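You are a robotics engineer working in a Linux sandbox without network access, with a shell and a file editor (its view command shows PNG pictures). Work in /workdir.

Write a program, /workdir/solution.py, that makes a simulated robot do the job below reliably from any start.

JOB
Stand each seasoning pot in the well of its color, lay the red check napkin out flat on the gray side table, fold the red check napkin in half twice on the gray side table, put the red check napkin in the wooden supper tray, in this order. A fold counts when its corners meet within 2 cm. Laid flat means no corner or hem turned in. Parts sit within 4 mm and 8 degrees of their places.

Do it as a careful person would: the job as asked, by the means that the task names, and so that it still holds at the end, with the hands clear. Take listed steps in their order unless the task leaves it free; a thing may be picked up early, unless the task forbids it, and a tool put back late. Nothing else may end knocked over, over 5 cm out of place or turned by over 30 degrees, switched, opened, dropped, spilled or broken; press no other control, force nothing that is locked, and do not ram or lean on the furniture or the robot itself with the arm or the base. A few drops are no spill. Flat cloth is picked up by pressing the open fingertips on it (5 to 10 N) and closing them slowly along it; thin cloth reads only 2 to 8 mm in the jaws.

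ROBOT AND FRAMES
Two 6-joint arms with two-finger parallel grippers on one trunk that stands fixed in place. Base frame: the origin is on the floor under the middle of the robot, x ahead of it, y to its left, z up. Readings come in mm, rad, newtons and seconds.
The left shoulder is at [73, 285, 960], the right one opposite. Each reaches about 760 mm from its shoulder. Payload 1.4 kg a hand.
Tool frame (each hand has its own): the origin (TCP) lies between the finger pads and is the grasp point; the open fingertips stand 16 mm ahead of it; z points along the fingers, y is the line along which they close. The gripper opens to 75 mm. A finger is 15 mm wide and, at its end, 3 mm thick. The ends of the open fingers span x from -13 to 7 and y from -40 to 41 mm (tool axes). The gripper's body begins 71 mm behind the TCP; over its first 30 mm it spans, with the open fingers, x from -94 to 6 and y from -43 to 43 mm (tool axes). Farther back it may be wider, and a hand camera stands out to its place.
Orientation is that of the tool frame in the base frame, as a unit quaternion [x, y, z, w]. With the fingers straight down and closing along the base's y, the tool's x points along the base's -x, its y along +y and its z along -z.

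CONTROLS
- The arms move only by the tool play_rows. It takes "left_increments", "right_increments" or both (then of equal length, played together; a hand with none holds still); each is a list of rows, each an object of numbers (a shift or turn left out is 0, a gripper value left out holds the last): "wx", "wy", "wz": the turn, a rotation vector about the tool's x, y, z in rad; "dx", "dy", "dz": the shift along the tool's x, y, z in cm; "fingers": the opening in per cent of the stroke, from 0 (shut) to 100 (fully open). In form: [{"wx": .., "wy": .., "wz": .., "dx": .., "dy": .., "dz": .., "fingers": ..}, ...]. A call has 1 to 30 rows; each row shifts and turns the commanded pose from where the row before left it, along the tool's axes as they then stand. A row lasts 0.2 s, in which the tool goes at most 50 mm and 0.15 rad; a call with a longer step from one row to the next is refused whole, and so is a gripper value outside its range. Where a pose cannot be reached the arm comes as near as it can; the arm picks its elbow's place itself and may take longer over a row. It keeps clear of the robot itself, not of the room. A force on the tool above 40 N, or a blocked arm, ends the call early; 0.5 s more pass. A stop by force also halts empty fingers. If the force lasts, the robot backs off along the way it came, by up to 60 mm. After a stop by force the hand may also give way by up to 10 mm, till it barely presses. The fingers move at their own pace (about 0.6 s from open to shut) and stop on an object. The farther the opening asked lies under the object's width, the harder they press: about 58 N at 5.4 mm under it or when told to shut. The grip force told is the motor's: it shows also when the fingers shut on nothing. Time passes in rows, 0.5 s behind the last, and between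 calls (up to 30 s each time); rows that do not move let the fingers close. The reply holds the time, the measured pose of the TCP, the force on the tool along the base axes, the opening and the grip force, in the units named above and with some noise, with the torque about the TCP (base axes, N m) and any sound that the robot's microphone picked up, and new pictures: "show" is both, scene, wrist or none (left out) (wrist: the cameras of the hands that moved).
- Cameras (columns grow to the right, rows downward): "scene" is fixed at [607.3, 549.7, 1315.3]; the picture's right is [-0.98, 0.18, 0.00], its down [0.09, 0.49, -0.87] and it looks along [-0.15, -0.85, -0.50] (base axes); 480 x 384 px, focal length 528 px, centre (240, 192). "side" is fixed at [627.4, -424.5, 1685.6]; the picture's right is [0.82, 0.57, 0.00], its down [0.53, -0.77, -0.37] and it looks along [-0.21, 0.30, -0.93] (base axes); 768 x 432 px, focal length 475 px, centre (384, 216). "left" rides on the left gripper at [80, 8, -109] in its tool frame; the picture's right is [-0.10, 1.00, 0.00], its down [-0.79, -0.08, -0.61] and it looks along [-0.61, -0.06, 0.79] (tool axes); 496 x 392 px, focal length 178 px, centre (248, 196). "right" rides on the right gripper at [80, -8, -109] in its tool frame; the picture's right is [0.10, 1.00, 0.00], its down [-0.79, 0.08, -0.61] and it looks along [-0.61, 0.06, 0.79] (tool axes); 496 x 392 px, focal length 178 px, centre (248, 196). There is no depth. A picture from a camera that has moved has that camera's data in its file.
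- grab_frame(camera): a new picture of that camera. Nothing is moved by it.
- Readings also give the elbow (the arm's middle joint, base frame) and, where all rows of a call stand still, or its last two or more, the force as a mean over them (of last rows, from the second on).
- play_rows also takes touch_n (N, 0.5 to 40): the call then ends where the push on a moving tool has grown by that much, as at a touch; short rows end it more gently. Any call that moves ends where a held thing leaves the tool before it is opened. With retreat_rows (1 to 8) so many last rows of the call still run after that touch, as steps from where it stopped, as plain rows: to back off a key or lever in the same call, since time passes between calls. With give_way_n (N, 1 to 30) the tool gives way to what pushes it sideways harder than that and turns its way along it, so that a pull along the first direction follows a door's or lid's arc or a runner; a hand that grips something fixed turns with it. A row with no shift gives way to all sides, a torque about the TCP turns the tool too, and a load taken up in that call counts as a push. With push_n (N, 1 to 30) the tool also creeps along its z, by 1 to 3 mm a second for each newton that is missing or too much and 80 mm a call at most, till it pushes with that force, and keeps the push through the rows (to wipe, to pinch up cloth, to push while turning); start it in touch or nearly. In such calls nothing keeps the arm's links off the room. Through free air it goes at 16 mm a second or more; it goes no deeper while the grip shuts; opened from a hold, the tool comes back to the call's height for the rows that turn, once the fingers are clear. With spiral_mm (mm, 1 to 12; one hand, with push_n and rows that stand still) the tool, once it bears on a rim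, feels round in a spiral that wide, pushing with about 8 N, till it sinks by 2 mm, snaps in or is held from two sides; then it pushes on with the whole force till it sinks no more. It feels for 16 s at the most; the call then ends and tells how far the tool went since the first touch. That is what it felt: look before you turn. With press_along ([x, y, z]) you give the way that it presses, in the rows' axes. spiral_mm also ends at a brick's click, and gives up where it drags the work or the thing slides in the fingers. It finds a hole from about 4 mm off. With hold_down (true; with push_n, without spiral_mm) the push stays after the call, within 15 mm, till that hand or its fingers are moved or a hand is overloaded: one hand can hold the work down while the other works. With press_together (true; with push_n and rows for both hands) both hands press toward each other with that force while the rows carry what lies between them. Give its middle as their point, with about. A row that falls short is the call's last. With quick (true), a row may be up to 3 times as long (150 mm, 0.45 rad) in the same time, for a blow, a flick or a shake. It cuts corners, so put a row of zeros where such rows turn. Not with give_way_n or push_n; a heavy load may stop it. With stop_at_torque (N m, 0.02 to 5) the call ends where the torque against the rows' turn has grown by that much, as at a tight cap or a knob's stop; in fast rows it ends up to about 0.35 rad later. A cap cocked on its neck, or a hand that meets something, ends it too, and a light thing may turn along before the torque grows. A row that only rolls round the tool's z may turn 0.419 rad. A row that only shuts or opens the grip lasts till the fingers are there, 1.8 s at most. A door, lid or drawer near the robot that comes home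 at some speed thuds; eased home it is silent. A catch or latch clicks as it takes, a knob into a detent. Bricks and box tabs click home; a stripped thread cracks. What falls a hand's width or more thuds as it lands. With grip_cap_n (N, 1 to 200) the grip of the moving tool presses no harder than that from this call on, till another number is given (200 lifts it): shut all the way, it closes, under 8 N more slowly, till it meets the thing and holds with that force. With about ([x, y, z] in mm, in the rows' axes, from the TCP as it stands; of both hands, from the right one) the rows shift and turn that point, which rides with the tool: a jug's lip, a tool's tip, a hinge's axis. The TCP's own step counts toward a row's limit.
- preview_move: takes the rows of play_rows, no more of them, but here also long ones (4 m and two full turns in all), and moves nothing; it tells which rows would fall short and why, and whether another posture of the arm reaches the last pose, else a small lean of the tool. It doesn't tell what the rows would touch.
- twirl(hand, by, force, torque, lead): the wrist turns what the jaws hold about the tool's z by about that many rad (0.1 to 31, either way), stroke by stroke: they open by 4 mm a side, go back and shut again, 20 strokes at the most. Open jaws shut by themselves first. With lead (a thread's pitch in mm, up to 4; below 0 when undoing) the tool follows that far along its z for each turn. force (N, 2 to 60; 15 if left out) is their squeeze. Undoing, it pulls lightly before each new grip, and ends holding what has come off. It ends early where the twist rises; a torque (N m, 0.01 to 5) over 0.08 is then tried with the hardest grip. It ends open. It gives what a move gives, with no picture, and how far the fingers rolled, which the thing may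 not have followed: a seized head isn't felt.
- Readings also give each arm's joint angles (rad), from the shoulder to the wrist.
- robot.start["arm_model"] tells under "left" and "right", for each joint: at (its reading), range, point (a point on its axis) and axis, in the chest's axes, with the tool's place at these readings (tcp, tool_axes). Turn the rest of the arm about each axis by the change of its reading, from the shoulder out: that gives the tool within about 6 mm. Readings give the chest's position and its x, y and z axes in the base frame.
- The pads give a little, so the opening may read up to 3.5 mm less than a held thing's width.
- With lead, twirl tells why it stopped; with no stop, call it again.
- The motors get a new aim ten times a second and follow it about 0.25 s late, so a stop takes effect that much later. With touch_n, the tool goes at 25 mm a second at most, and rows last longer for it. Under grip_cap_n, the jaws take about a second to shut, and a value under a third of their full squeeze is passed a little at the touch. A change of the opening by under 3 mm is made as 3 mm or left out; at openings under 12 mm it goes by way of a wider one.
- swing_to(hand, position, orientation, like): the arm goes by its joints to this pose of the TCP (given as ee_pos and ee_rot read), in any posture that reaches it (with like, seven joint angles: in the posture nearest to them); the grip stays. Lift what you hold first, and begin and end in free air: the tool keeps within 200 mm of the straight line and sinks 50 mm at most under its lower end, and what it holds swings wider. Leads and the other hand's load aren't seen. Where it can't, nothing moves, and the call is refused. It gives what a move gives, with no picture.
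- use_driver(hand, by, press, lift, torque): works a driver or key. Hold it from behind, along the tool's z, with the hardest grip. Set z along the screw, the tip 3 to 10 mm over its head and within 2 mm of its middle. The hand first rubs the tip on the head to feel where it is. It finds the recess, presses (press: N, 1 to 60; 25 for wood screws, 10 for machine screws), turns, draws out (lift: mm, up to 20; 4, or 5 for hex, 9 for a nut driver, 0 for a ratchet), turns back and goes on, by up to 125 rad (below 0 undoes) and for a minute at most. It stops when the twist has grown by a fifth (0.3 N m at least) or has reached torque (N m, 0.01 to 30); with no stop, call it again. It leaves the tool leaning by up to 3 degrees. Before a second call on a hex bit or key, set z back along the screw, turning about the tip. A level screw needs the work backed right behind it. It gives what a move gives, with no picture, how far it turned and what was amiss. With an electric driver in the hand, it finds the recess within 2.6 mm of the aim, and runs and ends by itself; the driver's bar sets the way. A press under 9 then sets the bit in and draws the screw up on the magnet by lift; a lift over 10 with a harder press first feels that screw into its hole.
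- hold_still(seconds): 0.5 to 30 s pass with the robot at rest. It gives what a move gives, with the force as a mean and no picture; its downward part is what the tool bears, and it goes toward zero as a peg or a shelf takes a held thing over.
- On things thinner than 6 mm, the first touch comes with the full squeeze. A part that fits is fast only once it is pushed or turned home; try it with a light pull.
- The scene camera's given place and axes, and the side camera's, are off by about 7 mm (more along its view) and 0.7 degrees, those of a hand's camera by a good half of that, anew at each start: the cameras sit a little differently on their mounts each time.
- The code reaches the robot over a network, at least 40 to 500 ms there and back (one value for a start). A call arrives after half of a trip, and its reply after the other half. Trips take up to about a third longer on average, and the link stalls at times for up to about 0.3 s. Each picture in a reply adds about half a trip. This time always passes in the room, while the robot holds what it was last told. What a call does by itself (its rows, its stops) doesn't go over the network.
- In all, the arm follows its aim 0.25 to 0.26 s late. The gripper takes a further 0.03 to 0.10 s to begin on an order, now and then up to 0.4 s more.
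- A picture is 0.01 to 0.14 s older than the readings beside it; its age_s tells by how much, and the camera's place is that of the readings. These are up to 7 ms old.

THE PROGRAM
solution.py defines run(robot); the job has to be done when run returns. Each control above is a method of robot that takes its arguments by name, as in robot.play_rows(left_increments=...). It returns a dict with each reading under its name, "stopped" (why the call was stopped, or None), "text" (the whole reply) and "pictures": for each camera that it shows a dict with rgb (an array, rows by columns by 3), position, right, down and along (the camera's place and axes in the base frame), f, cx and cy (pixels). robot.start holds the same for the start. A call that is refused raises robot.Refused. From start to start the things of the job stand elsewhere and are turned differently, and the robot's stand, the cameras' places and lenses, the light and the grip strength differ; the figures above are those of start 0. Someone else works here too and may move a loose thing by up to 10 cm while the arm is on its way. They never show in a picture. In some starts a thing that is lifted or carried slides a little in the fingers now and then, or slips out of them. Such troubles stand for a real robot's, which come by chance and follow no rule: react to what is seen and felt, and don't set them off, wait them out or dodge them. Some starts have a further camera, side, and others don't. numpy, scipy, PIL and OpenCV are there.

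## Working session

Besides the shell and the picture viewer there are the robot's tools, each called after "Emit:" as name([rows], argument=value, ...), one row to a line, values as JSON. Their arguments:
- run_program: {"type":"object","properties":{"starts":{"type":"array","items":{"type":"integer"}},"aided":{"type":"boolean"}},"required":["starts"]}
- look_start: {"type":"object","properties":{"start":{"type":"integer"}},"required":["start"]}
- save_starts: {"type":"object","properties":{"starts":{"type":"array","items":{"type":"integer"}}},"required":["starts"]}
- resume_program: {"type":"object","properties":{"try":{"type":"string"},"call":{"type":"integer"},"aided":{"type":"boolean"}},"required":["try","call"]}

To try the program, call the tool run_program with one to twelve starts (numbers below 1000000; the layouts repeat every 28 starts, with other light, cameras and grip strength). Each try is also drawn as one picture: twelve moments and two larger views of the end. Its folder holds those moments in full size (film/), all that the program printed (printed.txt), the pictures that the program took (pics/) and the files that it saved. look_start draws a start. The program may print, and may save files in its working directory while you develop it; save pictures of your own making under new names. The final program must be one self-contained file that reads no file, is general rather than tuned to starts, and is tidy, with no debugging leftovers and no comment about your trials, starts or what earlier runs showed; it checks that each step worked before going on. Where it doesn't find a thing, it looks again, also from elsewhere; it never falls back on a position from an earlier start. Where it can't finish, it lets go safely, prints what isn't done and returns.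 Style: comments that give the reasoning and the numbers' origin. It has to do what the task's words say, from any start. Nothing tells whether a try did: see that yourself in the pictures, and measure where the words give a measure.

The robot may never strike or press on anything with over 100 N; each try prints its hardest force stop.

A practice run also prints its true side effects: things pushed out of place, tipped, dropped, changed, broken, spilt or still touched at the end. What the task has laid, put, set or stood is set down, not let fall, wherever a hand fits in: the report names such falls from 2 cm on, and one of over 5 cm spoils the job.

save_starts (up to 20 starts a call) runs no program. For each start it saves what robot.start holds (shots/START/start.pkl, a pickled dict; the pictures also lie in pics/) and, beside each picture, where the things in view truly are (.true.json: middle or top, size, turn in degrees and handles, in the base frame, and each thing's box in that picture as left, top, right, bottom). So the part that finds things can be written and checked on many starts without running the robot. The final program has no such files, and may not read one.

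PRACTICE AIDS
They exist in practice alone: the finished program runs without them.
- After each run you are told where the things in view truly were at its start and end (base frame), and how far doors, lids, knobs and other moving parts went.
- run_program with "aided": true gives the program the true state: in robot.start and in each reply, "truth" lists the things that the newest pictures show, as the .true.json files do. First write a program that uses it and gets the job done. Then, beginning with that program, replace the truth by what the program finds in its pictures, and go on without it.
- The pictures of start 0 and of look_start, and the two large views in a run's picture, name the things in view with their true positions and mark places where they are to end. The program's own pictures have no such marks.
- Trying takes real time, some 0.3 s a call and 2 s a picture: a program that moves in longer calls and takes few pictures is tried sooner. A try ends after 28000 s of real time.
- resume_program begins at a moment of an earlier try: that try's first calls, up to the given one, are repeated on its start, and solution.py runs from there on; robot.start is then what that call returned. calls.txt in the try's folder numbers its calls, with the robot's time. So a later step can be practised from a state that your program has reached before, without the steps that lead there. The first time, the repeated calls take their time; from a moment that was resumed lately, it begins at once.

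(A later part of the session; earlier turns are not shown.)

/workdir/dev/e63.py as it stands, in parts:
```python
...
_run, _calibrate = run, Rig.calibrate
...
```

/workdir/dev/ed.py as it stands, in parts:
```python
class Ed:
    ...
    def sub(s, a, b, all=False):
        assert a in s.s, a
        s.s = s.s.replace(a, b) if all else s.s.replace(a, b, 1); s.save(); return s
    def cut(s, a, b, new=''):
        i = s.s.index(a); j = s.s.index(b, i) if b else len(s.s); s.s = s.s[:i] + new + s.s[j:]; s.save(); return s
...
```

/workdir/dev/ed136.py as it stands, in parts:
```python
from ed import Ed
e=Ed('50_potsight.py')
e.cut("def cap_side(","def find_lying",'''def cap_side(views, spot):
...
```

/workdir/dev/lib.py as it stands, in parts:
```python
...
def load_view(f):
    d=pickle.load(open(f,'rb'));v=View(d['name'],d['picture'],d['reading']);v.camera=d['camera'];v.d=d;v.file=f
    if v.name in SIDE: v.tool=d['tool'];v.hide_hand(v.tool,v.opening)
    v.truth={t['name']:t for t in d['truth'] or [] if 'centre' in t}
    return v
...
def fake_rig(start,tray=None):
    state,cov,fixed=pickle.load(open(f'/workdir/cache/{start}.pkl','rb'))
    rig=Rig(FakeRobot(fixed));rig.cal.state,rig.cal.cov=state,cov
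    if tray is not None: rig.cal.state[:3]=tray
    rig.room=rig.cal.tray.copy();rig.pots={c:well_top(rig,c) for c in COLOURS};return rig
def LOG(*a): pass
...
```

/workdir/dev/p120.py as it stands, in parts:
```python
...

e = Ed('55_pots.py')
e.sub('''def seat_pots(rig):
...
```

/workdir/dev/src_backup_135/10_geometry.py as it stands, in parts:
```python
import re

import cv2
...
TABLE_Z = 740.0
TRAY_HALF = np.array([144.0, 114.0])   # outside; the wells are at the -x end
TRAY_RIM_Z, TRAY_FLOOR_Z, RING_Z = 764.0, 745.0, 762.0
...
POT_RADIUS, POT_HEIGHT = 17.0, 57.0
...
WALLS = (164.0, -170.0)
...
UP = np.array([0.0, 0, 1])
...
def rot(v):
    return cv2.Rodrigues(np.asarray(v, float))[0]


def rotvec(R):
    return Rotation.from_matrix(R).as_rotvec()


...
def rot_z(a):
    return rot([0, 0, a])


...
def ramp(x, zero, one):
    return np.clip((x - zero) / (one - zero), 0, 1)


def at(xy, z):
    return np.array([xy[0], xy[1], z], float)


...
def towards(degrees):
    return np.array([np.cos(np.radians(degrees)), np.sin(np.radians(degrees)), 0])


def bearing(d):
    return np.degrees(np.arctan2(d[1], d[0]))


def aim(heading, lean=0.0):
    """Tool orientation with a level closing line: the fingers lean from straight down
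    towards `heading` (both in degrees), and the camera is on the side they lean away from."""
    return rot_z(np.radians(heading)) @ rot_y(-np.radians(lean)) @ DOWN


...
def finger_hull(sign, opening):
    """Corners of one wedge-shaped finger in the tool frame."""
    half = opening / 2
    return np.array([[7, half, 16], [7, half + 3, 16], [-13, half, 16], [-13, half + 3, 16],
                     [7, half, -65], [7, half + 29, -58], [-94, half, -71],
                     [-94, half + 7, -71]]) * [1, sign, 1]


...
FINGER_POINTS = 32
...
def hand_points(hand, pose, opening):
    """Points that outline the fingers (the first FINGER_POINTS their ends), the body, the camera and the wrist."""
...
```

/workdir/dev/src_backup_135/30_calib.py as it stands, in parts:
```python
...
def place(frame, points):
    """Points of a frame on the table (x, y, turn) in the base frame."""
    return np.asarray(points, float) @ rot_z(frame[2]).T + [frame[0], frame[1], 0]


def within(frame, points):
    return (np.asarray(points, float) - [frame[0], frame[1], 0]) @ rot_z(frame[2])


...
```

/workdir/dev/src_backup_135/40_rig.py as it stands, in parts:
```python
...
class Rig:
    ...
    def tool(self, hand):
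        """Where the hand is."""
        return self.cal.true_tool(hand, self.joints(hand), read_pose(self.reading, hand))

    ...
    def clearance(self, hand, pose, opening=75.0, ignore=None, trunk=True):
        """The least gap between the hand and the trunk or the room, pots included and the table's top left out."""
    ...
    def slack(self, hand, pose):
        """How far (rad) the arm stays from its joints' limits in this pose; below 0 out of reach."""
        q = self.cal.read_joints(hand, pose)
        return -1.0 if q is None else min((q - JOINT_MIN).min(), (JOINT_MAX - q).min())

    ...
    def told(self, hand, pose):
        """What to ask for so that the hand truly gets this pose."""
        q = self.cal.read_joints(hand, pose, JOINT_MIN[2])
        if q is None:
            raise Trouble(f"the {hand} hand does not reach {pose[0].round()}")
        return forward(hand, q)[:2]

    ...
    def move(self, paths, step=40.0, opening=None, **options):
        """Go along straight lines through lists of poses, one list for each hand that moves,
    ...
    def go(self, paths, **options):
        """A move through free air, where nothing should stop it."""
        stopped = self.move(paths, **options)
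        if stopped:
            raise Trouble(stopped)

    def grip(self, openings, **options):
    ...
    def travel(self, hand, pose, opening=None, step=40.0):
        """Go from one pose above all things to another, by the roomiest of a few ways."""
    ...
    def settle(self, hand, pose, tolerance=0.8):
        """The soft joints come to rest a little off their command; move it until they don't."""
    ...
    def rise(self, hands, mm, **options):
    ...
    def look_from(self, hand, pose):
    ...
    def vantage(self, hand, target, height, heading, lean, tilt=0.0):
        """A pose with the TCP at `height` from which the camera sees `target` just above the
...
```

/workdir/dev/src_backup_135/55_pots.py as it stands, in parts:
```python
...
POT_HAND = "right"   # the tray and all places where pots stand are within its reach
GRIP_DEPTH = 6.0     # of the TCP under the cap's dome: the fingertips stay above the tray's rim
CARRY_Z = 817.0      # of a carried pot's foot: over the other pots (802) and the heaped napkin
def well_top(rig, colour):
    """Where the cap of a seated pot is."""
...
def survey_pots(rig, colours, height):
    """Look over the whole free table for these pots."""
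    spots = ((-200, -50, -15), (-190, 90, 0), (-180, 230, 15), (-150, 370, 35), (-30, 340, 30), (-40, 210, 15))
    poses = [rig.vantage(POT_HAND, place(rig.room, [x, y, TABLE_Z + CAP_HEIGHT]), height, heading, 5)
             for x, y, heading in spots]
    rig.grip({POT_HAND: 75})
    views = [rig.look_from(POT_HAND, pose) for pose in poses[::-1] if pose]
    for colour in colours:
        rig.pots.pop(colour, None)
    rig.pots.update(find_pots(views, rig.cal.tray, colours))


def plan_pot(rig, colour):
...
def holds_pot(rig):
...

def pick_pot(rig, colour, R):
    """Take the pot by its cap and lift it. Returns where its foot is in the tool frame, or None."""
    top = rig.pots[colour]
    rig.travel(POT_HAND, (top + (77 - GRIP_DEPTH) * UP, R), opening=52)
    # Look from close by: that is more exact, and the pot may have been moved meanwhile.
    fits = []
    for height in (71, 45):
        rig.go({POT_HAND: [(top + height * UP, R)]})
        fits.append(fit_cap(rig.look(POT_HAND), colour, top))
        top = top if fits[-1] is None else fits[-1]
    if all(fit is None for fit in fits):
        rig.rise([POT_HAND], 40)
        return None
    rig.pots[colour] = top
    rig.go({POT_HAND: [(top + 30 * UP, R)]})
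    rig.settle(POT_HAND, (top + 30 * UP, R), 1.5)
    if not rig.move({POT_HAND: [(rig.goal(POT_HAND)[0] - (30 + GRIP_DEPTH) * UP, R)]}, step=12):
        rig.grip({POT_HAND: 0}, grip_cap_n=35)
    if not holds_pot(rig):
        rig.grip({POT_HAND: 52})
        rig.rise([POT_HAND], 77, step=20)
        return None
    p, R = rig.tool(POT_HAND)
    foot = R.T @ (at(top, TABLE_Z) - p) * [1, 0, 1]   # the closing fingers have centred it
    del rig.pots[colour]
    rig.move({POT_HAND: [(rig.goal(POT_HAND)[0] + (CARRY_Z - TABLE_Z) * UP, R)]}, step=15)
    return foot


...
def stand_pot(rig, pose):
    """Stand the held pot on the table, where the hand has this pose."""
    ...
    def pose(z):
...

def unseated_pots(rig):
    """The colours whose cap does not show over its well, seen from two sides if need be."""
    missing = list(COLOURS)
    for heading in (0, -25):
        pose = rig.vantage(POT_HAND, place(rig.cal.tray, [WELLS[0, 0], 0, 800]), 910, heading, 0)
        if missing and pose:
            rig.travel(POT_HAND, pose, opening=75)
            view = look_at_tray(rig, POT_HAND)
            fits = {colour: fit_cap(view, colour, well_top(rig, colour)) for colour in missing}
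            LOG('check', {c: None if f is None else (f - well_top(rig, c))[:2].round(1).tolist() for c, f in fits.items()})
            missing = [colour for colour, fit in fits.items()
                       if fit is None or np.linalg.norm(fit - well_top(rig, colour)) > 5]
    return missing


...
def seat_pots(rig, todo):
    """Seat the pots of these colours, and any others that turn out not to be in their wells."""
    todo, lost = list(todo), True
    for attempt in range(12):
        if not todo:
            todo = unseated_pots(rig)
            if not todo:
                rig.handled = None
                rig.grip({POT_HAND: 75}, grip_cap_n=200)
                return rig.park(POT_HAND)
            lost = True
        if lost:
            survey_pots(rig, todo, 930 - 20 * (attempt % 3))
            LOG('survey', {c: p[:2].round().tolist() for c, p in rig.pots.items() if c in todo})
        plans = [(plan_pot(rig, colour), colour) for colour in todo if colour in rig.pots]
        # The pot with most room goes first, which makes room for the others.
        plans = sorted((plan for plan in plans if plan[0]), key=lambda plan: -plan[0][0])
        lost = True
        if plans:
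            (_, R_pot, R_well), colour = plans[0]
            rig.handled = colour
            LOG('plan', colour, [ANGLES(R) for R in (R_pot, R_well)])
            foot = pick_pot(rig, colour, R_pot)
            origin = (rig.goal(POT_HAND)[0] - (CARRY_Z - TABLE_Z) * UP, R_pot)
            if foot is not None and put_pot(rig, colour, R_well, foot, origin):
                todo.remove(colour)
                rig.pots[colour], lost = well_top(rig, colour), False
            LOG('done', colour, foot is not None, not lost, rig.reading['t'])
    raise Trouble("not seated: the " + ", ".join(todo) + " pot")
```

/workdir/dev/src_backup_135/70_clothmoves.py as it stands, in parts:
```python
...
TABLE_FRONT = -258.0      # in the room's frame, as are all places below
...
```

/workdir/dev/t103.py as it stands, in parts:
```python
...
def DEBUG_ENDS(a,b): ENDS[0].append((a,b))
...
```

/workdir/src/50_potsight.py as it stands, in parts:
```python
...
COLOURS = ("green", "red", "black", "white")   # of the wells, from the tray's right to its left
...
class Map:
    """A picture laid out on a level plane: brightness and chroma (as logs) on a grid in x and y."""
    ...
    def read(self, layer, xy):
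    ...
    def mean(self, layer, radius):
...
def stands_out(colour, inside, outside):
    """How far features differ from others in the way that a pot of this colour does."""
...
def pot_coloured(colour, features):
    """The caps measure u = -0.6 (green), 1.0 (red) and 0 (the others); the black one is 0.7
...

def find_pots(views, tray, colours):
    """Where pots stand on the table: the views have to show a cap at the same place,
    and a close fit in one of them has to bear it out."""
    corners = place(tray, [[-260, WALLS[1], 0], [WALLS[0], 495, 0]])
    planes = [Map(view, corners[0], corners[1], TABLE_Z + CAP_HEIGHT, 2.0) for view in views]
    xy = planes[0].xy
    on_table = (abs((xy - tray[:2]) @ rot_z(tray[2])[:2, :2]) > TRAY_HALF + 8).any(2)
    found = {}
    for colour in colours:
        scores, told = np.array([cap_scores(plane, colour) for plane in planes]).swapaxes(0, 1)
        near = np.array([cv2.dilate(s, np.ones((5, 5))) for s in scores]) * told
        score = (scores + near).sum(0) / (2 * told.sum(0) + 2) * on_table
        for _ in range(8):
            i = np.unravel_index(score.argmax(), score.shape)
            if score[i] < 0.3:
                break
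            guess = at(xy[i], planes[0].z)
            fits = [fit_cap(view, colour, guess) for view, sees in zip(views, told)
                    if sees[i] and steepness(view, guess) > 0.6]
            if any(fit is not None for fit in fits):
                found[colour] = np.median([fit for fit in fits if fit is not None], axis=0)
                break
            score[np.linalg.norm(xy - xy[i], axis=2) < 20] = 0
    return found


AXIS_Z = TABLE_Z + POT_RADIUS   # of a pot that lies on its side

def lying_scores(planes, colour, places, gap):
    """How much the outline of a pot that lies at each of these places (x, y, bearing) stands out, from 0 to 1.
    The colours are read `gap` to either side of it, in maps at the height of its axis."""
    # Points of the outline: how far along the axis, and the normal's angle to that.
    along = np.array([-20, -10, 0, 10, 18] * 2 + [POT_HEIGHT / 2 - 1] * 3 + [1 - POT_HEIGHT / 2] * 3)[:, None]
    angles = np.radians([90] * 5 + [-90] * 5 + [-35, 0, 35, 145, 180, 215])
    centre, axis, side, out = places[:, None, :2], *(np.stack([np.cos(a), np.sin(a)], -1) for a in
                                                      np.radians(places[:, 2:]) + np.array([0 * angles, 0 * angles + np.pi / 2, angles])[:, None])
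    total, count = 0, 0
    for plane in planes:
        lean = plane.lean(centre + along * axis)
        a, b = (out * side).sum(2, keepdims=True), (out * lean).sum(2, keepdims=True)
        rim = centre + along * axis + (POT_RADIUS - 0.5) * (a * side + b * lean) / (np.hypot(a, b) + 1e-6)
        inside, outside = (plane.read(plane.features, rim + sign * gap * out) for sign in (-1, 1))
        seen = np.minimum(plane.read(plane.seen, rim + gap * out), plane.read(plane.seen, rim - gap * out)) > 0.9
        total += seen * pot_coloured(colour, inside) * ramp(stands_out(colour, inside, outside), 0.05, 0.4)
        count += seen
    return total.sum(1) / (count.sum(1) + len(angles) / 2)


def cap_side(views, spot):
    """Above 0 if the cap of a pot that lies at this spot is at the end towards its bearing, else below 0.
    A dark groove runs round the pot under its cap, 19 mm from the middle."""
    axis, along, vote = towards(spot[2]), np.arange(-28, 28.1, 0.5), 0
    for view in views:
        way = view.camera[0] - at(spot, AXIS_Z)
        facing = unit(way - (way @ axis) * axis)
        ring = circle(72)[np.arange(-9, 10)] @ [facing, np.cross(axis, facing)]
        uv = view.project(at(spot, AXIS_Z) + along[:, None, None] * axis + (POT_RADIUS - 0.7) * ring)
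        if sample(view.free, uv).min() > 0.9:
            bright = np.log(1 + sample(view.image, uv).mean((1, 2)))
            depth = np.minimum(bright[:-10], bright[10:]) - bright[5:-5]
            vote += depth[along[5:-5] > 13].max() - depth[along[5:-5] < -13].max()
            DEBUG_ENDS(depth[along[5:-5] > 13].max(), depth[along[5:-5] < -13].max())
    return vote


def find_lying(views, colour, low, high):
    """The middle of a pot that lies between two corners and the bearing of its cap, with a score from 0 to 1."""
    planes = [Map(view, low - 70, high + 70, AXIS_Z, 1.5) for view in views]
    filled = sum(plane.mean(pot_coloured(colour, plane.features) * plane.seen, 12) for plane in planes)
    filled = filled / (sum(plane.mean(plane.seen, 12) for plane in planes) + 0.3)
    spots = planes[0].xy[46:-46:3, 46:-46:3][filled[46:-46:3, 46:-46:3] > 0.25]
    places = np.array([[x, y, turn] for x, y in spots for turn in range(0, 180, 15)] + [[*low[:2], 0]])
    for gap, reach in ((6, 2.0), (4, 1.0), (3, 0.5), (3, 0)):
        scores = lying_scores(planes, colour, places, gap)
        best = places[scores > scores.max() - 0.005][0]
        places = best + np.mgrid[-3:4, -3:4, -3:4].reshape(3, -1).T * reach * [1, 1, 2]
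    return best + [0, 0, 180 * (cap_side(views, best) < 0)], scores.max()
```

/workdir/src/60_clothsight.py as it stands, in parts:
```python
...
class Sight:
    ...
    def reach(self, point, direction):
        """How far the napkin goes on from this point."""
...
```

```bash
cd /workdir/dev; grep -n "TABLE_FRONT *=" ../src/*; cat > ed137.py <<'E'
from ed import Ed
e=Ed('50_potsight.py')
e.cut("def lying_scores(","def cap_side",'''def lying_scores(planes, colour, spots, gap):
    """How much the outline of a pot that lies at each of these spots (x, y, bearing) stands out, from 0 to 1.
    The colours are read `gap` to either side of it, in maps at the height of its axis."""
    # Points of the outline: how far along the axis they lie, and their normals' angles to it.
    along = np.array([-20, -10, 0, 10, 18] * 2 + [POT_HEIGHT / 2 - 1] * 3 + [1 - POT_HEIGHT / 2] * 3)[:, None]
    normals = np.array([90] * 5 + [-90] * 5 + [-35, 0, 35, 145, 180, 215])
    turns = [np.radians(spots[:, 2:] + angle) for angle in (0, 90, normals)]
    axis, side, out = (np.stack([np.cos(turn), np.sin(turn)], -1) for turn in turns)
    on_axis, total, count = spots[:, None, :2] + along * axis, 0, 0
    for plane in planes:
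        lean = plane.lean(on_axis)
        a, b = (out * side).sum(2, keepdims=True), (out * lean).sum(2, keepdims=True)
        rim = on_axis + (POT_RADIUS - 0.5) * (a * side + b * lean) / (np.hypot(a, b) + 1e-6)
        inside, outside = (plane.read(plane.features, rim + sign * gap * out) for sign in (-1, 1))
        seen = np.minimum(plane.read(plane.seen, rim + gap * out), plane.read(plane.seen, rim - gap * out)) > 0.9
        total += seen * pot_coloured(colour, inside) * ramp(stands_out(colour, inside, outside), 0.05, 0.4)
        count += seen
    return total.sum(1) / (count.sum(1) + len(normals) / 2)


''')
e.sub("            DEBUG_ENDS(depth[along[5:-5] > 13].max(), depth[along[5:-5] < -13].max())\n","")
e.cut("def find_lying(",None,'''def find_lying(views, tray, colour, low, high):
    """The middle of a pot that lies on the table between two corners, and the bearing of its cap; or None."""
    planes = [Map(view, low - 70, high + 70, AXIS_Z, 1.5) for view in views]
    filled = sum(plane.mean(pot_coloured(colour, plane.features) * plane.seen, 12) for plane in planes)
    filled /= sum(plane.mean(plane.seen, 12) for plane in planes) + 0.3
    xy = planes[0].xy
    likely = (filled > 0.25) & beside_tray(tray, xy) & ((low[:2] < xy) & (xy < high[:2])).all(2)
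    spots = np.array([[x, y, turn] for x, y in xy[::3, ::3][likely[::3, ::3]] for turn in range(0, 180, 15)])
    if not len(spots):
        return None
    for gap, step in ((6, 2.0), (4, 1.0), (3, 0.5), (3, 0)):
        scores = lying_scores(planes, colour, spots, gap)
        best = spots[scores.argmax()]
        spots = best + np.mgrid[-3:4, -3:4, -3:4].reshape(3, -1).T * step * [1, 1, 2]
    LOG('   lying', colour, best, round(scores.max(), 2), round(cap_side(views, best), 2))
    # A pot that lies scores 0.5 or more, even in the shade; one that stands mostly less than 0.45.
    return best + [0, 0, 180 * (cap_side(views, best) < 0)] if scores.max() > 0.47 else None
''')
e.sub('''    on_table = (abs((xy - tray[:2]) @ rot_z(tray[2])[:2, :2]) > TRAY_HALF + 8).any(2)
''','')
e.sub("(2 * told.sum(0) + 2) * on_table","(2 * told.sum(0) + 2) * beside_tray(tray, xy)")
e.sub("def find_pots(",'''def beside_tray(tray, xy):
    return (abs((xy - tray[:2]) @ rot_z(tray[2])[:2, :2]) > TRAY_HALF + 8).any(-1)


def find_pots(''')
e=Ed('55_pots.py')
e.sub('"""Look over the whole free table for these pots."""','"""Look over the whole free table for these pots. Returns the views."""')
e.sub("    rig.pots.update(find_pots(views, rig.cal.tray, colours))\n","    rig.pots.update(find_pots(views, rig.cal.tray, colours))\n    return views\n")
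e.sub("def unseated_pots(",'''def low_room(rig, pose, opening):
    """The room that the hand has down at the table, where that and the tray count as well."""
    if min(rig.slack(POT_HAND, (pose[0] + z * UP, pose[1])) for z in (0, CARRY_Z - TABLE_Z)) < 0.06:
        return -1
    points = hand_points(POT_HAND, pose, opening)
    tray = np.maximum((abs(within(rig.cal.tray, points)[:, :2]) - TRAY_HALF).max(1), points[:, 2] - TRAY_RIM_Z)
    return min(rig.clearance(POT_HAND, pose, opening), tray.min(), points[FINGER_POINTS:, 2].min() - TABLE_Z, 14)


def plan_raising(rig, spot):
    """The hand's poses for taking a pot that lies at this spot and for setting it down, and whether it then stands; or None.
    The hand cannot lie level on the table, so it leans one way at the one end of the quarter turn and the other way at the other.
    If it has no room for that, it lays the pot where it will have: with the cap away from the robot."""
    middle, cap, plans = at(spot, AXIS_Z), towards(spot[2]), []
    places = [place(rig.room, [x, y, 0]) for x in (-200, -225) for y in range(-20, 181, 40)]
    places = [p for p in places if all(np.linalg.norm((p - other)[:2]) > 62 for other in rig.pots.values())]
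    for back, lean in [(back, lean) for back in (0, 180) for lean in (-35, -20, 0, 20, 35, 51)]:
        R = aim(spot[2] + back, lean)
        # It takes the pot near its cap, with the fingertips 4 mm over the table.
        p = at(middle + 12 * cap, TABLE_Z + 4 - (finger_hull(1, 0)[:4] @ R[2]).min())
        room = low_room(rig, (p, R), 52)
        ends = [(False, AXIS_Z, rot_z(np.radians(heading - spot[2]))) for heading in (-70, 50, 80)]
        if R[:, 2] @ cap < -0.5:
            ends += [(True, TABLE_Z + POT_HEIGHT / 2, rot_z(turn) @ rot(np.pi / 2 * np.cross(cap, UP)))
                     for turn in np.radians(range(0, 360, 20))]
        for stands, z, turn in ends if room > 2 else ():
            for goal in places:
                end = at(goal, z) + turn @ (p - middle), turn @ R
                later = low_room(rig, end, 44)
                if later > 6:
                    effort = np.linalg.norm(rotvec(turn)) + np.linalg.norm(end[0] - p) / 300 + abs(lean) / 30
                    plans.append((30 * stands + room + later - effort, (p, R), end, stands))
    return max(plans, key=lambda plan: plan[0])[1:] if plans else None


def raise_pot(rig, colour, views):
    """Stand a pot up again if it has fallen over. False if these views and closer ones do not show it lying within reach."""
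    spot = find_lying(views, rig.cal.tray, colour, place(rig.room, [-268, WALLS[1], 0]), place(rig.room, [0, 400, 0]))
    for tries in range(3):
        if spot is not None:
            poses = [rig.vantage(POT_HAND, at(spot, AXIS_Z), 890, heading, 5) for heading in (-60, -20, 20, 60)]
            views = [rig.look_from(POT_HAND, pose) for pose in poses if pose] + views * (tries == 0)
            spot = find_lying(views, rig.cal.tray, colour, spot - 35, spot + 35) if views else None
        if spot is None:
            return tries > 0
        rig.pots.pop(colour, None)
        plan = plan_raising(rig, spot)
        LOG('raise', colour, spot, plan and (plan[0][0], ANGLES(plan[0][1]), plan[1][0], ANGLES(plan[1][1]), plan[2]))
        if not plan:
            return tries > 0
        (p, R), end, stands = plan
        rig.handled = colour
        rig.travel(POT_HAND, (p + (CARRY_Z - TABLE_Z) * UP, R), opening=52)
        if take_pot(rig, (p, R)):
            rig.rise([POT_HAND], CARRY_Z - TABLE_Z, step=15)
            stand_pot(rig, end)
            if stands:
                break
            spot = end[0]
        rig.grip({POT_HAND: 75})
    return True


def unseated_pots(''')
e.sub("def pick_pot(",'''def take_pot(rig, pose):
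    """Come down to this pose and shut the fingers. If they get no pot, rise again and return False."""
    above = pose[0] + 36 * UP, pose[1]
    rig.go({POT_HAND: [above]})
    rig.settle(POT_HAND, above, 1.5)
    if not rig.move({POT_HAND: [(rig.goal(POT_HAND)[0] - 36 * UP, pose[1])]}, step=12):
        rig.grip({POT_HAND: 0}, grip_cap_n=35)
    if holds_pot(rig):
        return True
    rig.grip({POT_HAND: 52})
    rig.rise([POT_HAND], 77, step=20)
    return False


def pick_pot(''')
e.cut("    rig.go({POT_HAND: [(top + 30 * UP, R)]})","    p, R = rig.tool(POT_HAND)\n    foot",'''    if not take_pot(rig, (top - GRIP_DEPTH * UP, R)):
        return None
''')
e.sub("    todo, lost = list(todo), True\n","    todo, lost = list(todo), True\n    doubts = dict.fromkeys(COLOURS, 0)   # from 2 on, the pot may have fallen over\n")
e.cut("            survey_pots(rig, todo, 930","        plans = [(plan_pot",'''            views = survey_pots(rig, todo, 930 - 20 * (attempt % 3))
            LOG('survey', {c: p[:2].round().tolist() for c, p in rig.pots.items() if c in todo})
            doubts.update({colour: doubts[colour] + 1 for colour in todo if colour not in rig.pots})
            raised = next((colour for colour in todo if doubts[colour] > 1 and raise_pot(rig, colour, views)), None)
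            if raised:
                doubts[raised] = 0
                continue
''')
e.sub('''                rig.pots[colour], lost = well_top(rig, colour), False
''','''                rig.pots[colour], lost = well_top(rig, colour), False
            else:
                doubts[colour] += 1 if foot is None else 2
''')
e.sub("for attempt in range(12):","for attempt in range(14):")
E
python3 ed137.py; cat > t105.py <<'E'
from lib import *
import time
def ANGLES(R):
    d = R @ [0, 1, 0]; return int(round(np.degrees(np.arctan2(-d[0], d[1])))), int(round(np.degrees(np.arcsin(R[2, 0]*-1))))
for st,n,r,c in ((122,31,'118_start122','red'),(150,23,'123_start150','black'),(174,23,'125_start174','black'),(180,23,'128_start180','black'),(195,31,'134_start195','red')):
    fs=sorted(glob.glob(f'/workdir/runs/{r}/views/*.pkl'))[n:n+6]
    vs=[load_view(f) for f in fs]; rig=fake_rig(st,vs[-1].d['tray']); T={}
    for v in vs: T.update(v.truth)
    rig.pots={k:at(T[k+' seasoning pot']['centre'],T[k+' seasoning pot']['centre'][2]+22) for k in COLOURS if k!=c and k+' seasoning pot' in T}
    spot=find_lying(vs,rig.cal.tray,c,place(rig.room, [-268, WALLS[1], 0]), place(rig.room, [0, 400, 0]))
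    print(st,spot, [rig.vantage(POT_HAND, at(spot, AXIS_Z), 890, heading, 5) is not None for heading in (-60, -20, 20, 60)])
    for k in range(3):
        t0=time.time(); plan=plan_raising(rig,spot)
        print('  ',plan and (plan[0][0], ANGLES(plan[0][1]), plan[1][0], ANGLES(plan[1][1]), plan[2]), round(time.time()-t0,1))
        if not plan or plan[2]: break
        Q=plan[1][1]@plan[0][1].T; m=plan[1][0]+Q@(at(spot,AXIS_Z)-plan[0][0]); spot=at(m,bearing(Q@towards(spot[2])))
E
python3 t105.py
```

```text
../src/70_clothmoves.py:4:TABLE_FRONT = -258.0      # in the room's frame, as are all places below
122 [ 288.79 -367.69   19.  ] [True, True, True, True]
   (array([ 300.14, -363.79,  761.43]), (19, 20), array([ 315.18, -365.44,  761.43]), (50, 20), False) 0.1
   (array([ 315.18, -365.44,  760.  ]), (-130, 0), array([ 315.18, -365.44,  760.  ]), (-130, 0), False) 0.3
   (array([ 315.18, -365.44,  760.  ]), (-130, 0), array([ 315.18, -365.44,  760.  ]), (-130, 0), False) 0.3
150 [ 322.69 -280.61   98.  ] [True, True, True, True]
   (array([ 321.02, -268.73,  764.56]), (98, -35), array([ 330.51, -260.68,  780.5 ]), (78, 55), True) 0.7
Traceback (most recent call last):
  File "/workdir/dev/t105.py", line 11, in <module>
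    print(st,spot, [rig.vantage(POT_HAND, at(spot, AXIS_Z), 890, heading, 5) is not None for heading in (-60, -20, 20, 60)])
                                          ~~^^^^^^^^^^^^^^
  File "/workdir/src/10_geometry.py", line 69, in at
    return np.array([xy[0], xy[1], z], float)
                     ~~^^^
TypeError: 'NoneType' object is not subscriptable
```

```bash
cd /workdir/dev; cat > ed138.py <<'E'
from ed import Ed
e=Ed('50_potsight.py')
e.sub("def find_lying(views, tray, colour, low, high):","def find_lying(views, tray, colour, low, high, least):")
e.cut("    # A pot that lies scores 0.5",None,'''    return best + [0, 0, 180 * (cap_side(views, best) < 0)] if scores.max() > least else None
''')
e=Ed('55_pots.py')
e.cut("def plan_raising(","def raise_pot",'''def across_pot(spot, back, lean):
    """The pose that takes a lying pot near its cap, with the fingertips 4 mm over the table."""
    R = aim(spot[2] + back, lean)
    return at(spot + 12 * towards(spot[2]), TABLE_Z + 4 - (finger_hull(1, 0)[:4] @ R[2]).min()), R


def plan_raising(rig, spot):
    """The hand's poses for taking a pot that lies at this spot and for setting it down, and whether it then stands; or None.
    The hand cannot lie level on the table, so it leans one way before the quarter turn and the other way after it.
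    If it has no room for that, it first lays the pot where it will have."""
    places = [place(rig.room, [x, y, 0]) for x in (-192, -210) for y in range(-20, 181, 40)]
    places = [p for p in places if all(np.linalg.norm((p - other)[:2]) > 62 for other in rig.pots.values())]
    # Each end is the pot's middle and the turn that it is given on its way there.
    tipping = rot(np.pi / 2 * np.cross(towards(spot[2]), UP))
    standing = [(at(p, TABLE_Z + POT_HEIGHT / 2), rot_z(turn) @ tipping) for p in places for turn in np.radians(range(0, 360, 20))]
    lying = [(at(p, AXIS_Z), rot_z(np.radians(heading - spot[2]))) for p in places for heading in range(-100, 101, 25)
             if all(low_room(rig, across_pot(at(p, heading + error), 0, -35), 52) > 7 for error in (-10, 10))]
    plans = []
    for back in (0, 180):
        for lean in (-35, -20, 0, 20, 35, 51):
            p, R = across_pot(spot, back, lean)
            room, steep = low_room(rig, (p, R), 52), R[:, 2] @ towards(spot[2]) < -0.5
            for middle, turn in lying + standing * bool(steep) if room > 2 else ():
                end, stands = (middle + turn @ (p - at(spot, AXIS_Z)), turn @ R), turn[2, 2] < 0.5
                later, effort = low_room(rig, end, 44), np.linalg.norm(rotvec(turn)) + np.linalg.norm(end[0] - p) / 300 + abs(lean) / 30
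                if later > 6:
                    plans.append((30 * stands + room + later - effort, (p, R), end, stands))
    return max(plans, key=lambda plan: plan[0])[1:] if plans else None


''')
e.sub('''    spot = find_lying(views, rig.cal.tray, colour, place(rig.room, [-268, WALLS[1], 0]), place(rig.room, [0, 400, 0]))''',
'''    spot = find_lying(views, rig.cal.tray, colour, place(rig.room, [TABLE_FRONT, WALLS[1], 0]), place(rig.room, [0, 400, 0]), 0.35)''')
e.sub('''            spot = find_lying(views, rig.cal.tray, colour, spot - 35, spot + 35) if views else None''',
'''            # From several sides, a pot that lies scores 0.5 or more even in the shade, and one that stands less than 0.45.
            spot = find_lying(views, rig.cal.tray, colour, spot - 35, spot + 35, 0.47) if views else None''')
E
python3 ed138.py; sed -i 's/place(rig.room, \[-268, WALLS\[1\], 0\]), place(rig.room, \[0, 400, 0\]))/place(rig.room, [-258, WALLS[1], 0]), place(rig.room, [0, 400, 0]),.35)/; s/^import time/import time,lib; lib.LOG=print/' t105.py; python3 t105.py
```

```text
   lying red [ 288.79 -367.68   19.  ] 0.64 0.18
122 [ 288.79 -367.68   19.  ] [True, True, True, True]
   (array([ 300.14, -363.77,  761.43]), (19, 20), array([ 330.07, -285.42,  761.43]), (50, 20), np.False_) 0.2
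   (array([ 330.07, -285.42,  764.56]), (50, -35), array([ 335.49, -300.38,  780.5 ]), (50, 55), np.True_) 0.4
   lying black [ 323.19 -280.64   99.  ] 0.75 0.44
150 [ 323.19 -280.64   99.  ] [True, True, True, True]
   (array([ 321.31, -268.78,  764.56]), (99, -35), array([ 320.64, -260.68,  780.5 ]), (79, 55), np.True_) 0.6
   lying black [ 249.2  -460.41  149.  ] 0.46 -0.2
174 [ 249.2  -460.41  329.  ] [False, False, False, False]
   None 0.0
   lying black [ 329.5 -256.5   78. ] 0.72 -0.98
180 [ 329.5 -256.5  258. ] [True, True, True, True]
   (array([ 327.01, -268.24,  760.  ]), (-102, 0), array([ 321.74, -216.37,  760.  ]), (-100, 0), np.False_) 0.2
   (array([ 321.74, -216.37,  764.56]), (-100, -35), array([ 319.61, -238.  ,  780.5 ]), (-60, 55), np.True_) 0.7
   lying red [ 308.25 -494.17  154.  ] 0.56 0.19
195 [ 308.25 -494.17  154.  ] [False, False, False, False]
   None 0.1
```

```bash
cd /workdir/dev; cat > ed139.py <<'E'
from ed import Ed
e=Ed('55_pots.py')
e.cut("def across_pot(","def plan_raising",'''def across_pot(spot, back, lean, tilt=0):
    """The pose that takes a lying pot near its cap, with the open fingertips 3 mm over the table. The hand leans
    along the pot, and beside the wall it may also tilt round it."""
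    axis = towards(spot[2])
    roll = rot(np.radians(tilt) * axis)
    R = roll @ aim(spot[2] + back, lean)
    lowest = min((finger_hull(sign, 50)[:4] @ R[2]).min() for sign in (-1, 1))
    return at(spot, AXIS_Z) + 12 * axis + (3 - POT_RADIUS - lowest) * roll[:, 2] / roll[2, 2], R


''')
e.cut("    for back in (0, 180):\n        for lean in (-35","    return max(plans, key=lambda plan: plan[0])[1:]",'''    for back, lean, tilt in itertools.product((0, 180), (-35, -20, 0, 20, 35, 51), (0, -12, 12, -22, 22)):
        p, R = across_pot(spot, back, lean, tilt)
        room, steep = low_room(rig, (p, R), 50), not tilt and R[:, 2] @ towards(spot[2]) < -0.5
        for middle, turn in lying + standing * bool(steep) if room > 2 else ():
            end, stands = (middle + turn @ (p - at(spot, AXIS_Z)), turn @ R), turn[2, 2] < 0.5
            later, effort = low_room(rig, end, 44), np.linalg.norm(rotvec(turn)) + np.linalg.norm(end[0] - p) / 300
            if later > 6:
                plans.append((30 * stands + room + later - effort - abs(lean) / 30 - abs(tilt) / 2, (p, R), end, stands))
''')
e.sub("0, -35), 52) > 7","0, -35), 50) > 7")
e.sub("(p + (CARRY_Z - TABLE_Z) * UP, R), opening=52)\n        if take_pot","(p + (CARRY_Z - TABLE_Z) * UP, R), opening=50)\n        if take_pot")
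Ed('10_geometry.py').sub("import re\n","import itertools\nimport re\n")
E
python3 ed139.py; python3 t105.py; cat > t106.py <<'E'
from lib import *
rig=fake_rig(195); rig.pots={}
print(rig.room)
for x,y in ((-225,-115),(-190,-115),(-225,-80),(-200,-50),(-230,0),(-175,0)):
    p=place(rig.room,[x,y,0]); row=''
    for b in range(0,180,15):
        ok=[t for t in (0,12,22) if any(low_room(rig,across_pot(at(p,b),back,lean,s*t),50)>2 for back in (0,180) for lean in (-35,-20,0,20,35,51) for s in (-1,1))]
        row+=' %2s'%(ok[0] if ok else '-')
    print(x,y,row)
E
python3 t106.py
```

```text
   lying red [ 288.79 -367.68   19.  ] 0.64 0.18
122 [ 288.79 -367.68   19.  ] [True, True, True, True]
   (array([ 300.14, -363.77,  760.43]), (19, 20), array([ 330.07, -285.42,  760.43]), (50, 20), np.False_) 0.4
   (array([ 330.07, -285.42,  763.56]), (50, -35), array([ 336.14, -299.61,  780.5 ]), (50, 55), np.True_) 1.0
   lying black [ 323.19 -280.64   99.  ] 0.75 0.44
150 [ 323.19 -280.64   99.  ] [True, True, True, True]
   (array([ 321.31, -268.78,  763.56]), (99, -35), array([ 320.83, -259.7 ,  780.5 ]), (79, 55), np.True_) 1.4
   lying black [ 249.2  -460.41  149.  ] 0.46 -0.2
174 [ 249.2  -460.41  329.  ] [False, False, False, False]
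   None 0.1
   lying black [ 329.5 -256.5   78. ] 0.72 -0.98
180 [ 329.5 -256.5  258. ] [True, True, True, True]
   (array([ 327.01, -268.24,  759.  ]), (-102, 0), array([ 321.74, -216.37,  759.  ]), (-100, 0), np.False_) 0.7
   (array([ 321.74, -216.37,  763.56]), (-100, -35), array([ 320.11, -238.86,  780.5 ]), (-60, 55), np.True_) 1.3
   lying red [ 308.25 -494.17  154.  ] 0.56 0.19
195 [ 308.25 -494.17  154.  ] [False, False, False, False]
   (array([ 299.7 , -484.32,  769.65]), (-26, 18), array([ 324.25, -306.88,  769.65]), (-80, 18), np.False_) 0.2
   (array([ 319.22, -307.76,  763.56]), (100, -35), array([ 320.08, -286.04,  780.5 ]), (80, 55), np.True_) 1.9
[ 533.99 -380.3    -0.  ]
-225 -115  12  0 12 12 12  0  0  0  0  0 12 12
-190 -115  12 12 12 12 12  0  0  0  0  0  0 12
-225 -80   0  0  0  0  0  0  0  0  0  0  0  0
-200 -50   0  0  0  0  0  0  0  0  0  0  0  0
-230 0   0  0  0  0  0  0  0  0  0  0  0  0
-175 0   - 12 22 22 22 22 22 12  0  0  0  0
```

```bash
cd /workdir; cat > dev/e64.py <<'E'

class Enough(BaseException): pass
def stow_napkin(rig): raise Enough
_survey = survey_pots
def survey_pots(rig, colours, height):
    if rig.reading['t'] > 330: raise Enough
    return _survey(rig, colours, height)
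def run(robot):
    try: _run(robot)
    except Enough: pass
    finally: print(*[l for l in open('log.txt') if re.match('raise|done|   lying|   STOP|survey', l)], sep='')
E
python3 dev/build.py src/90_run.py dev/devtools.py dev/cloth3.py dev/e63.py dev/e64.py; python3 -m py_compile solution.py
```

```text
(no output)
```

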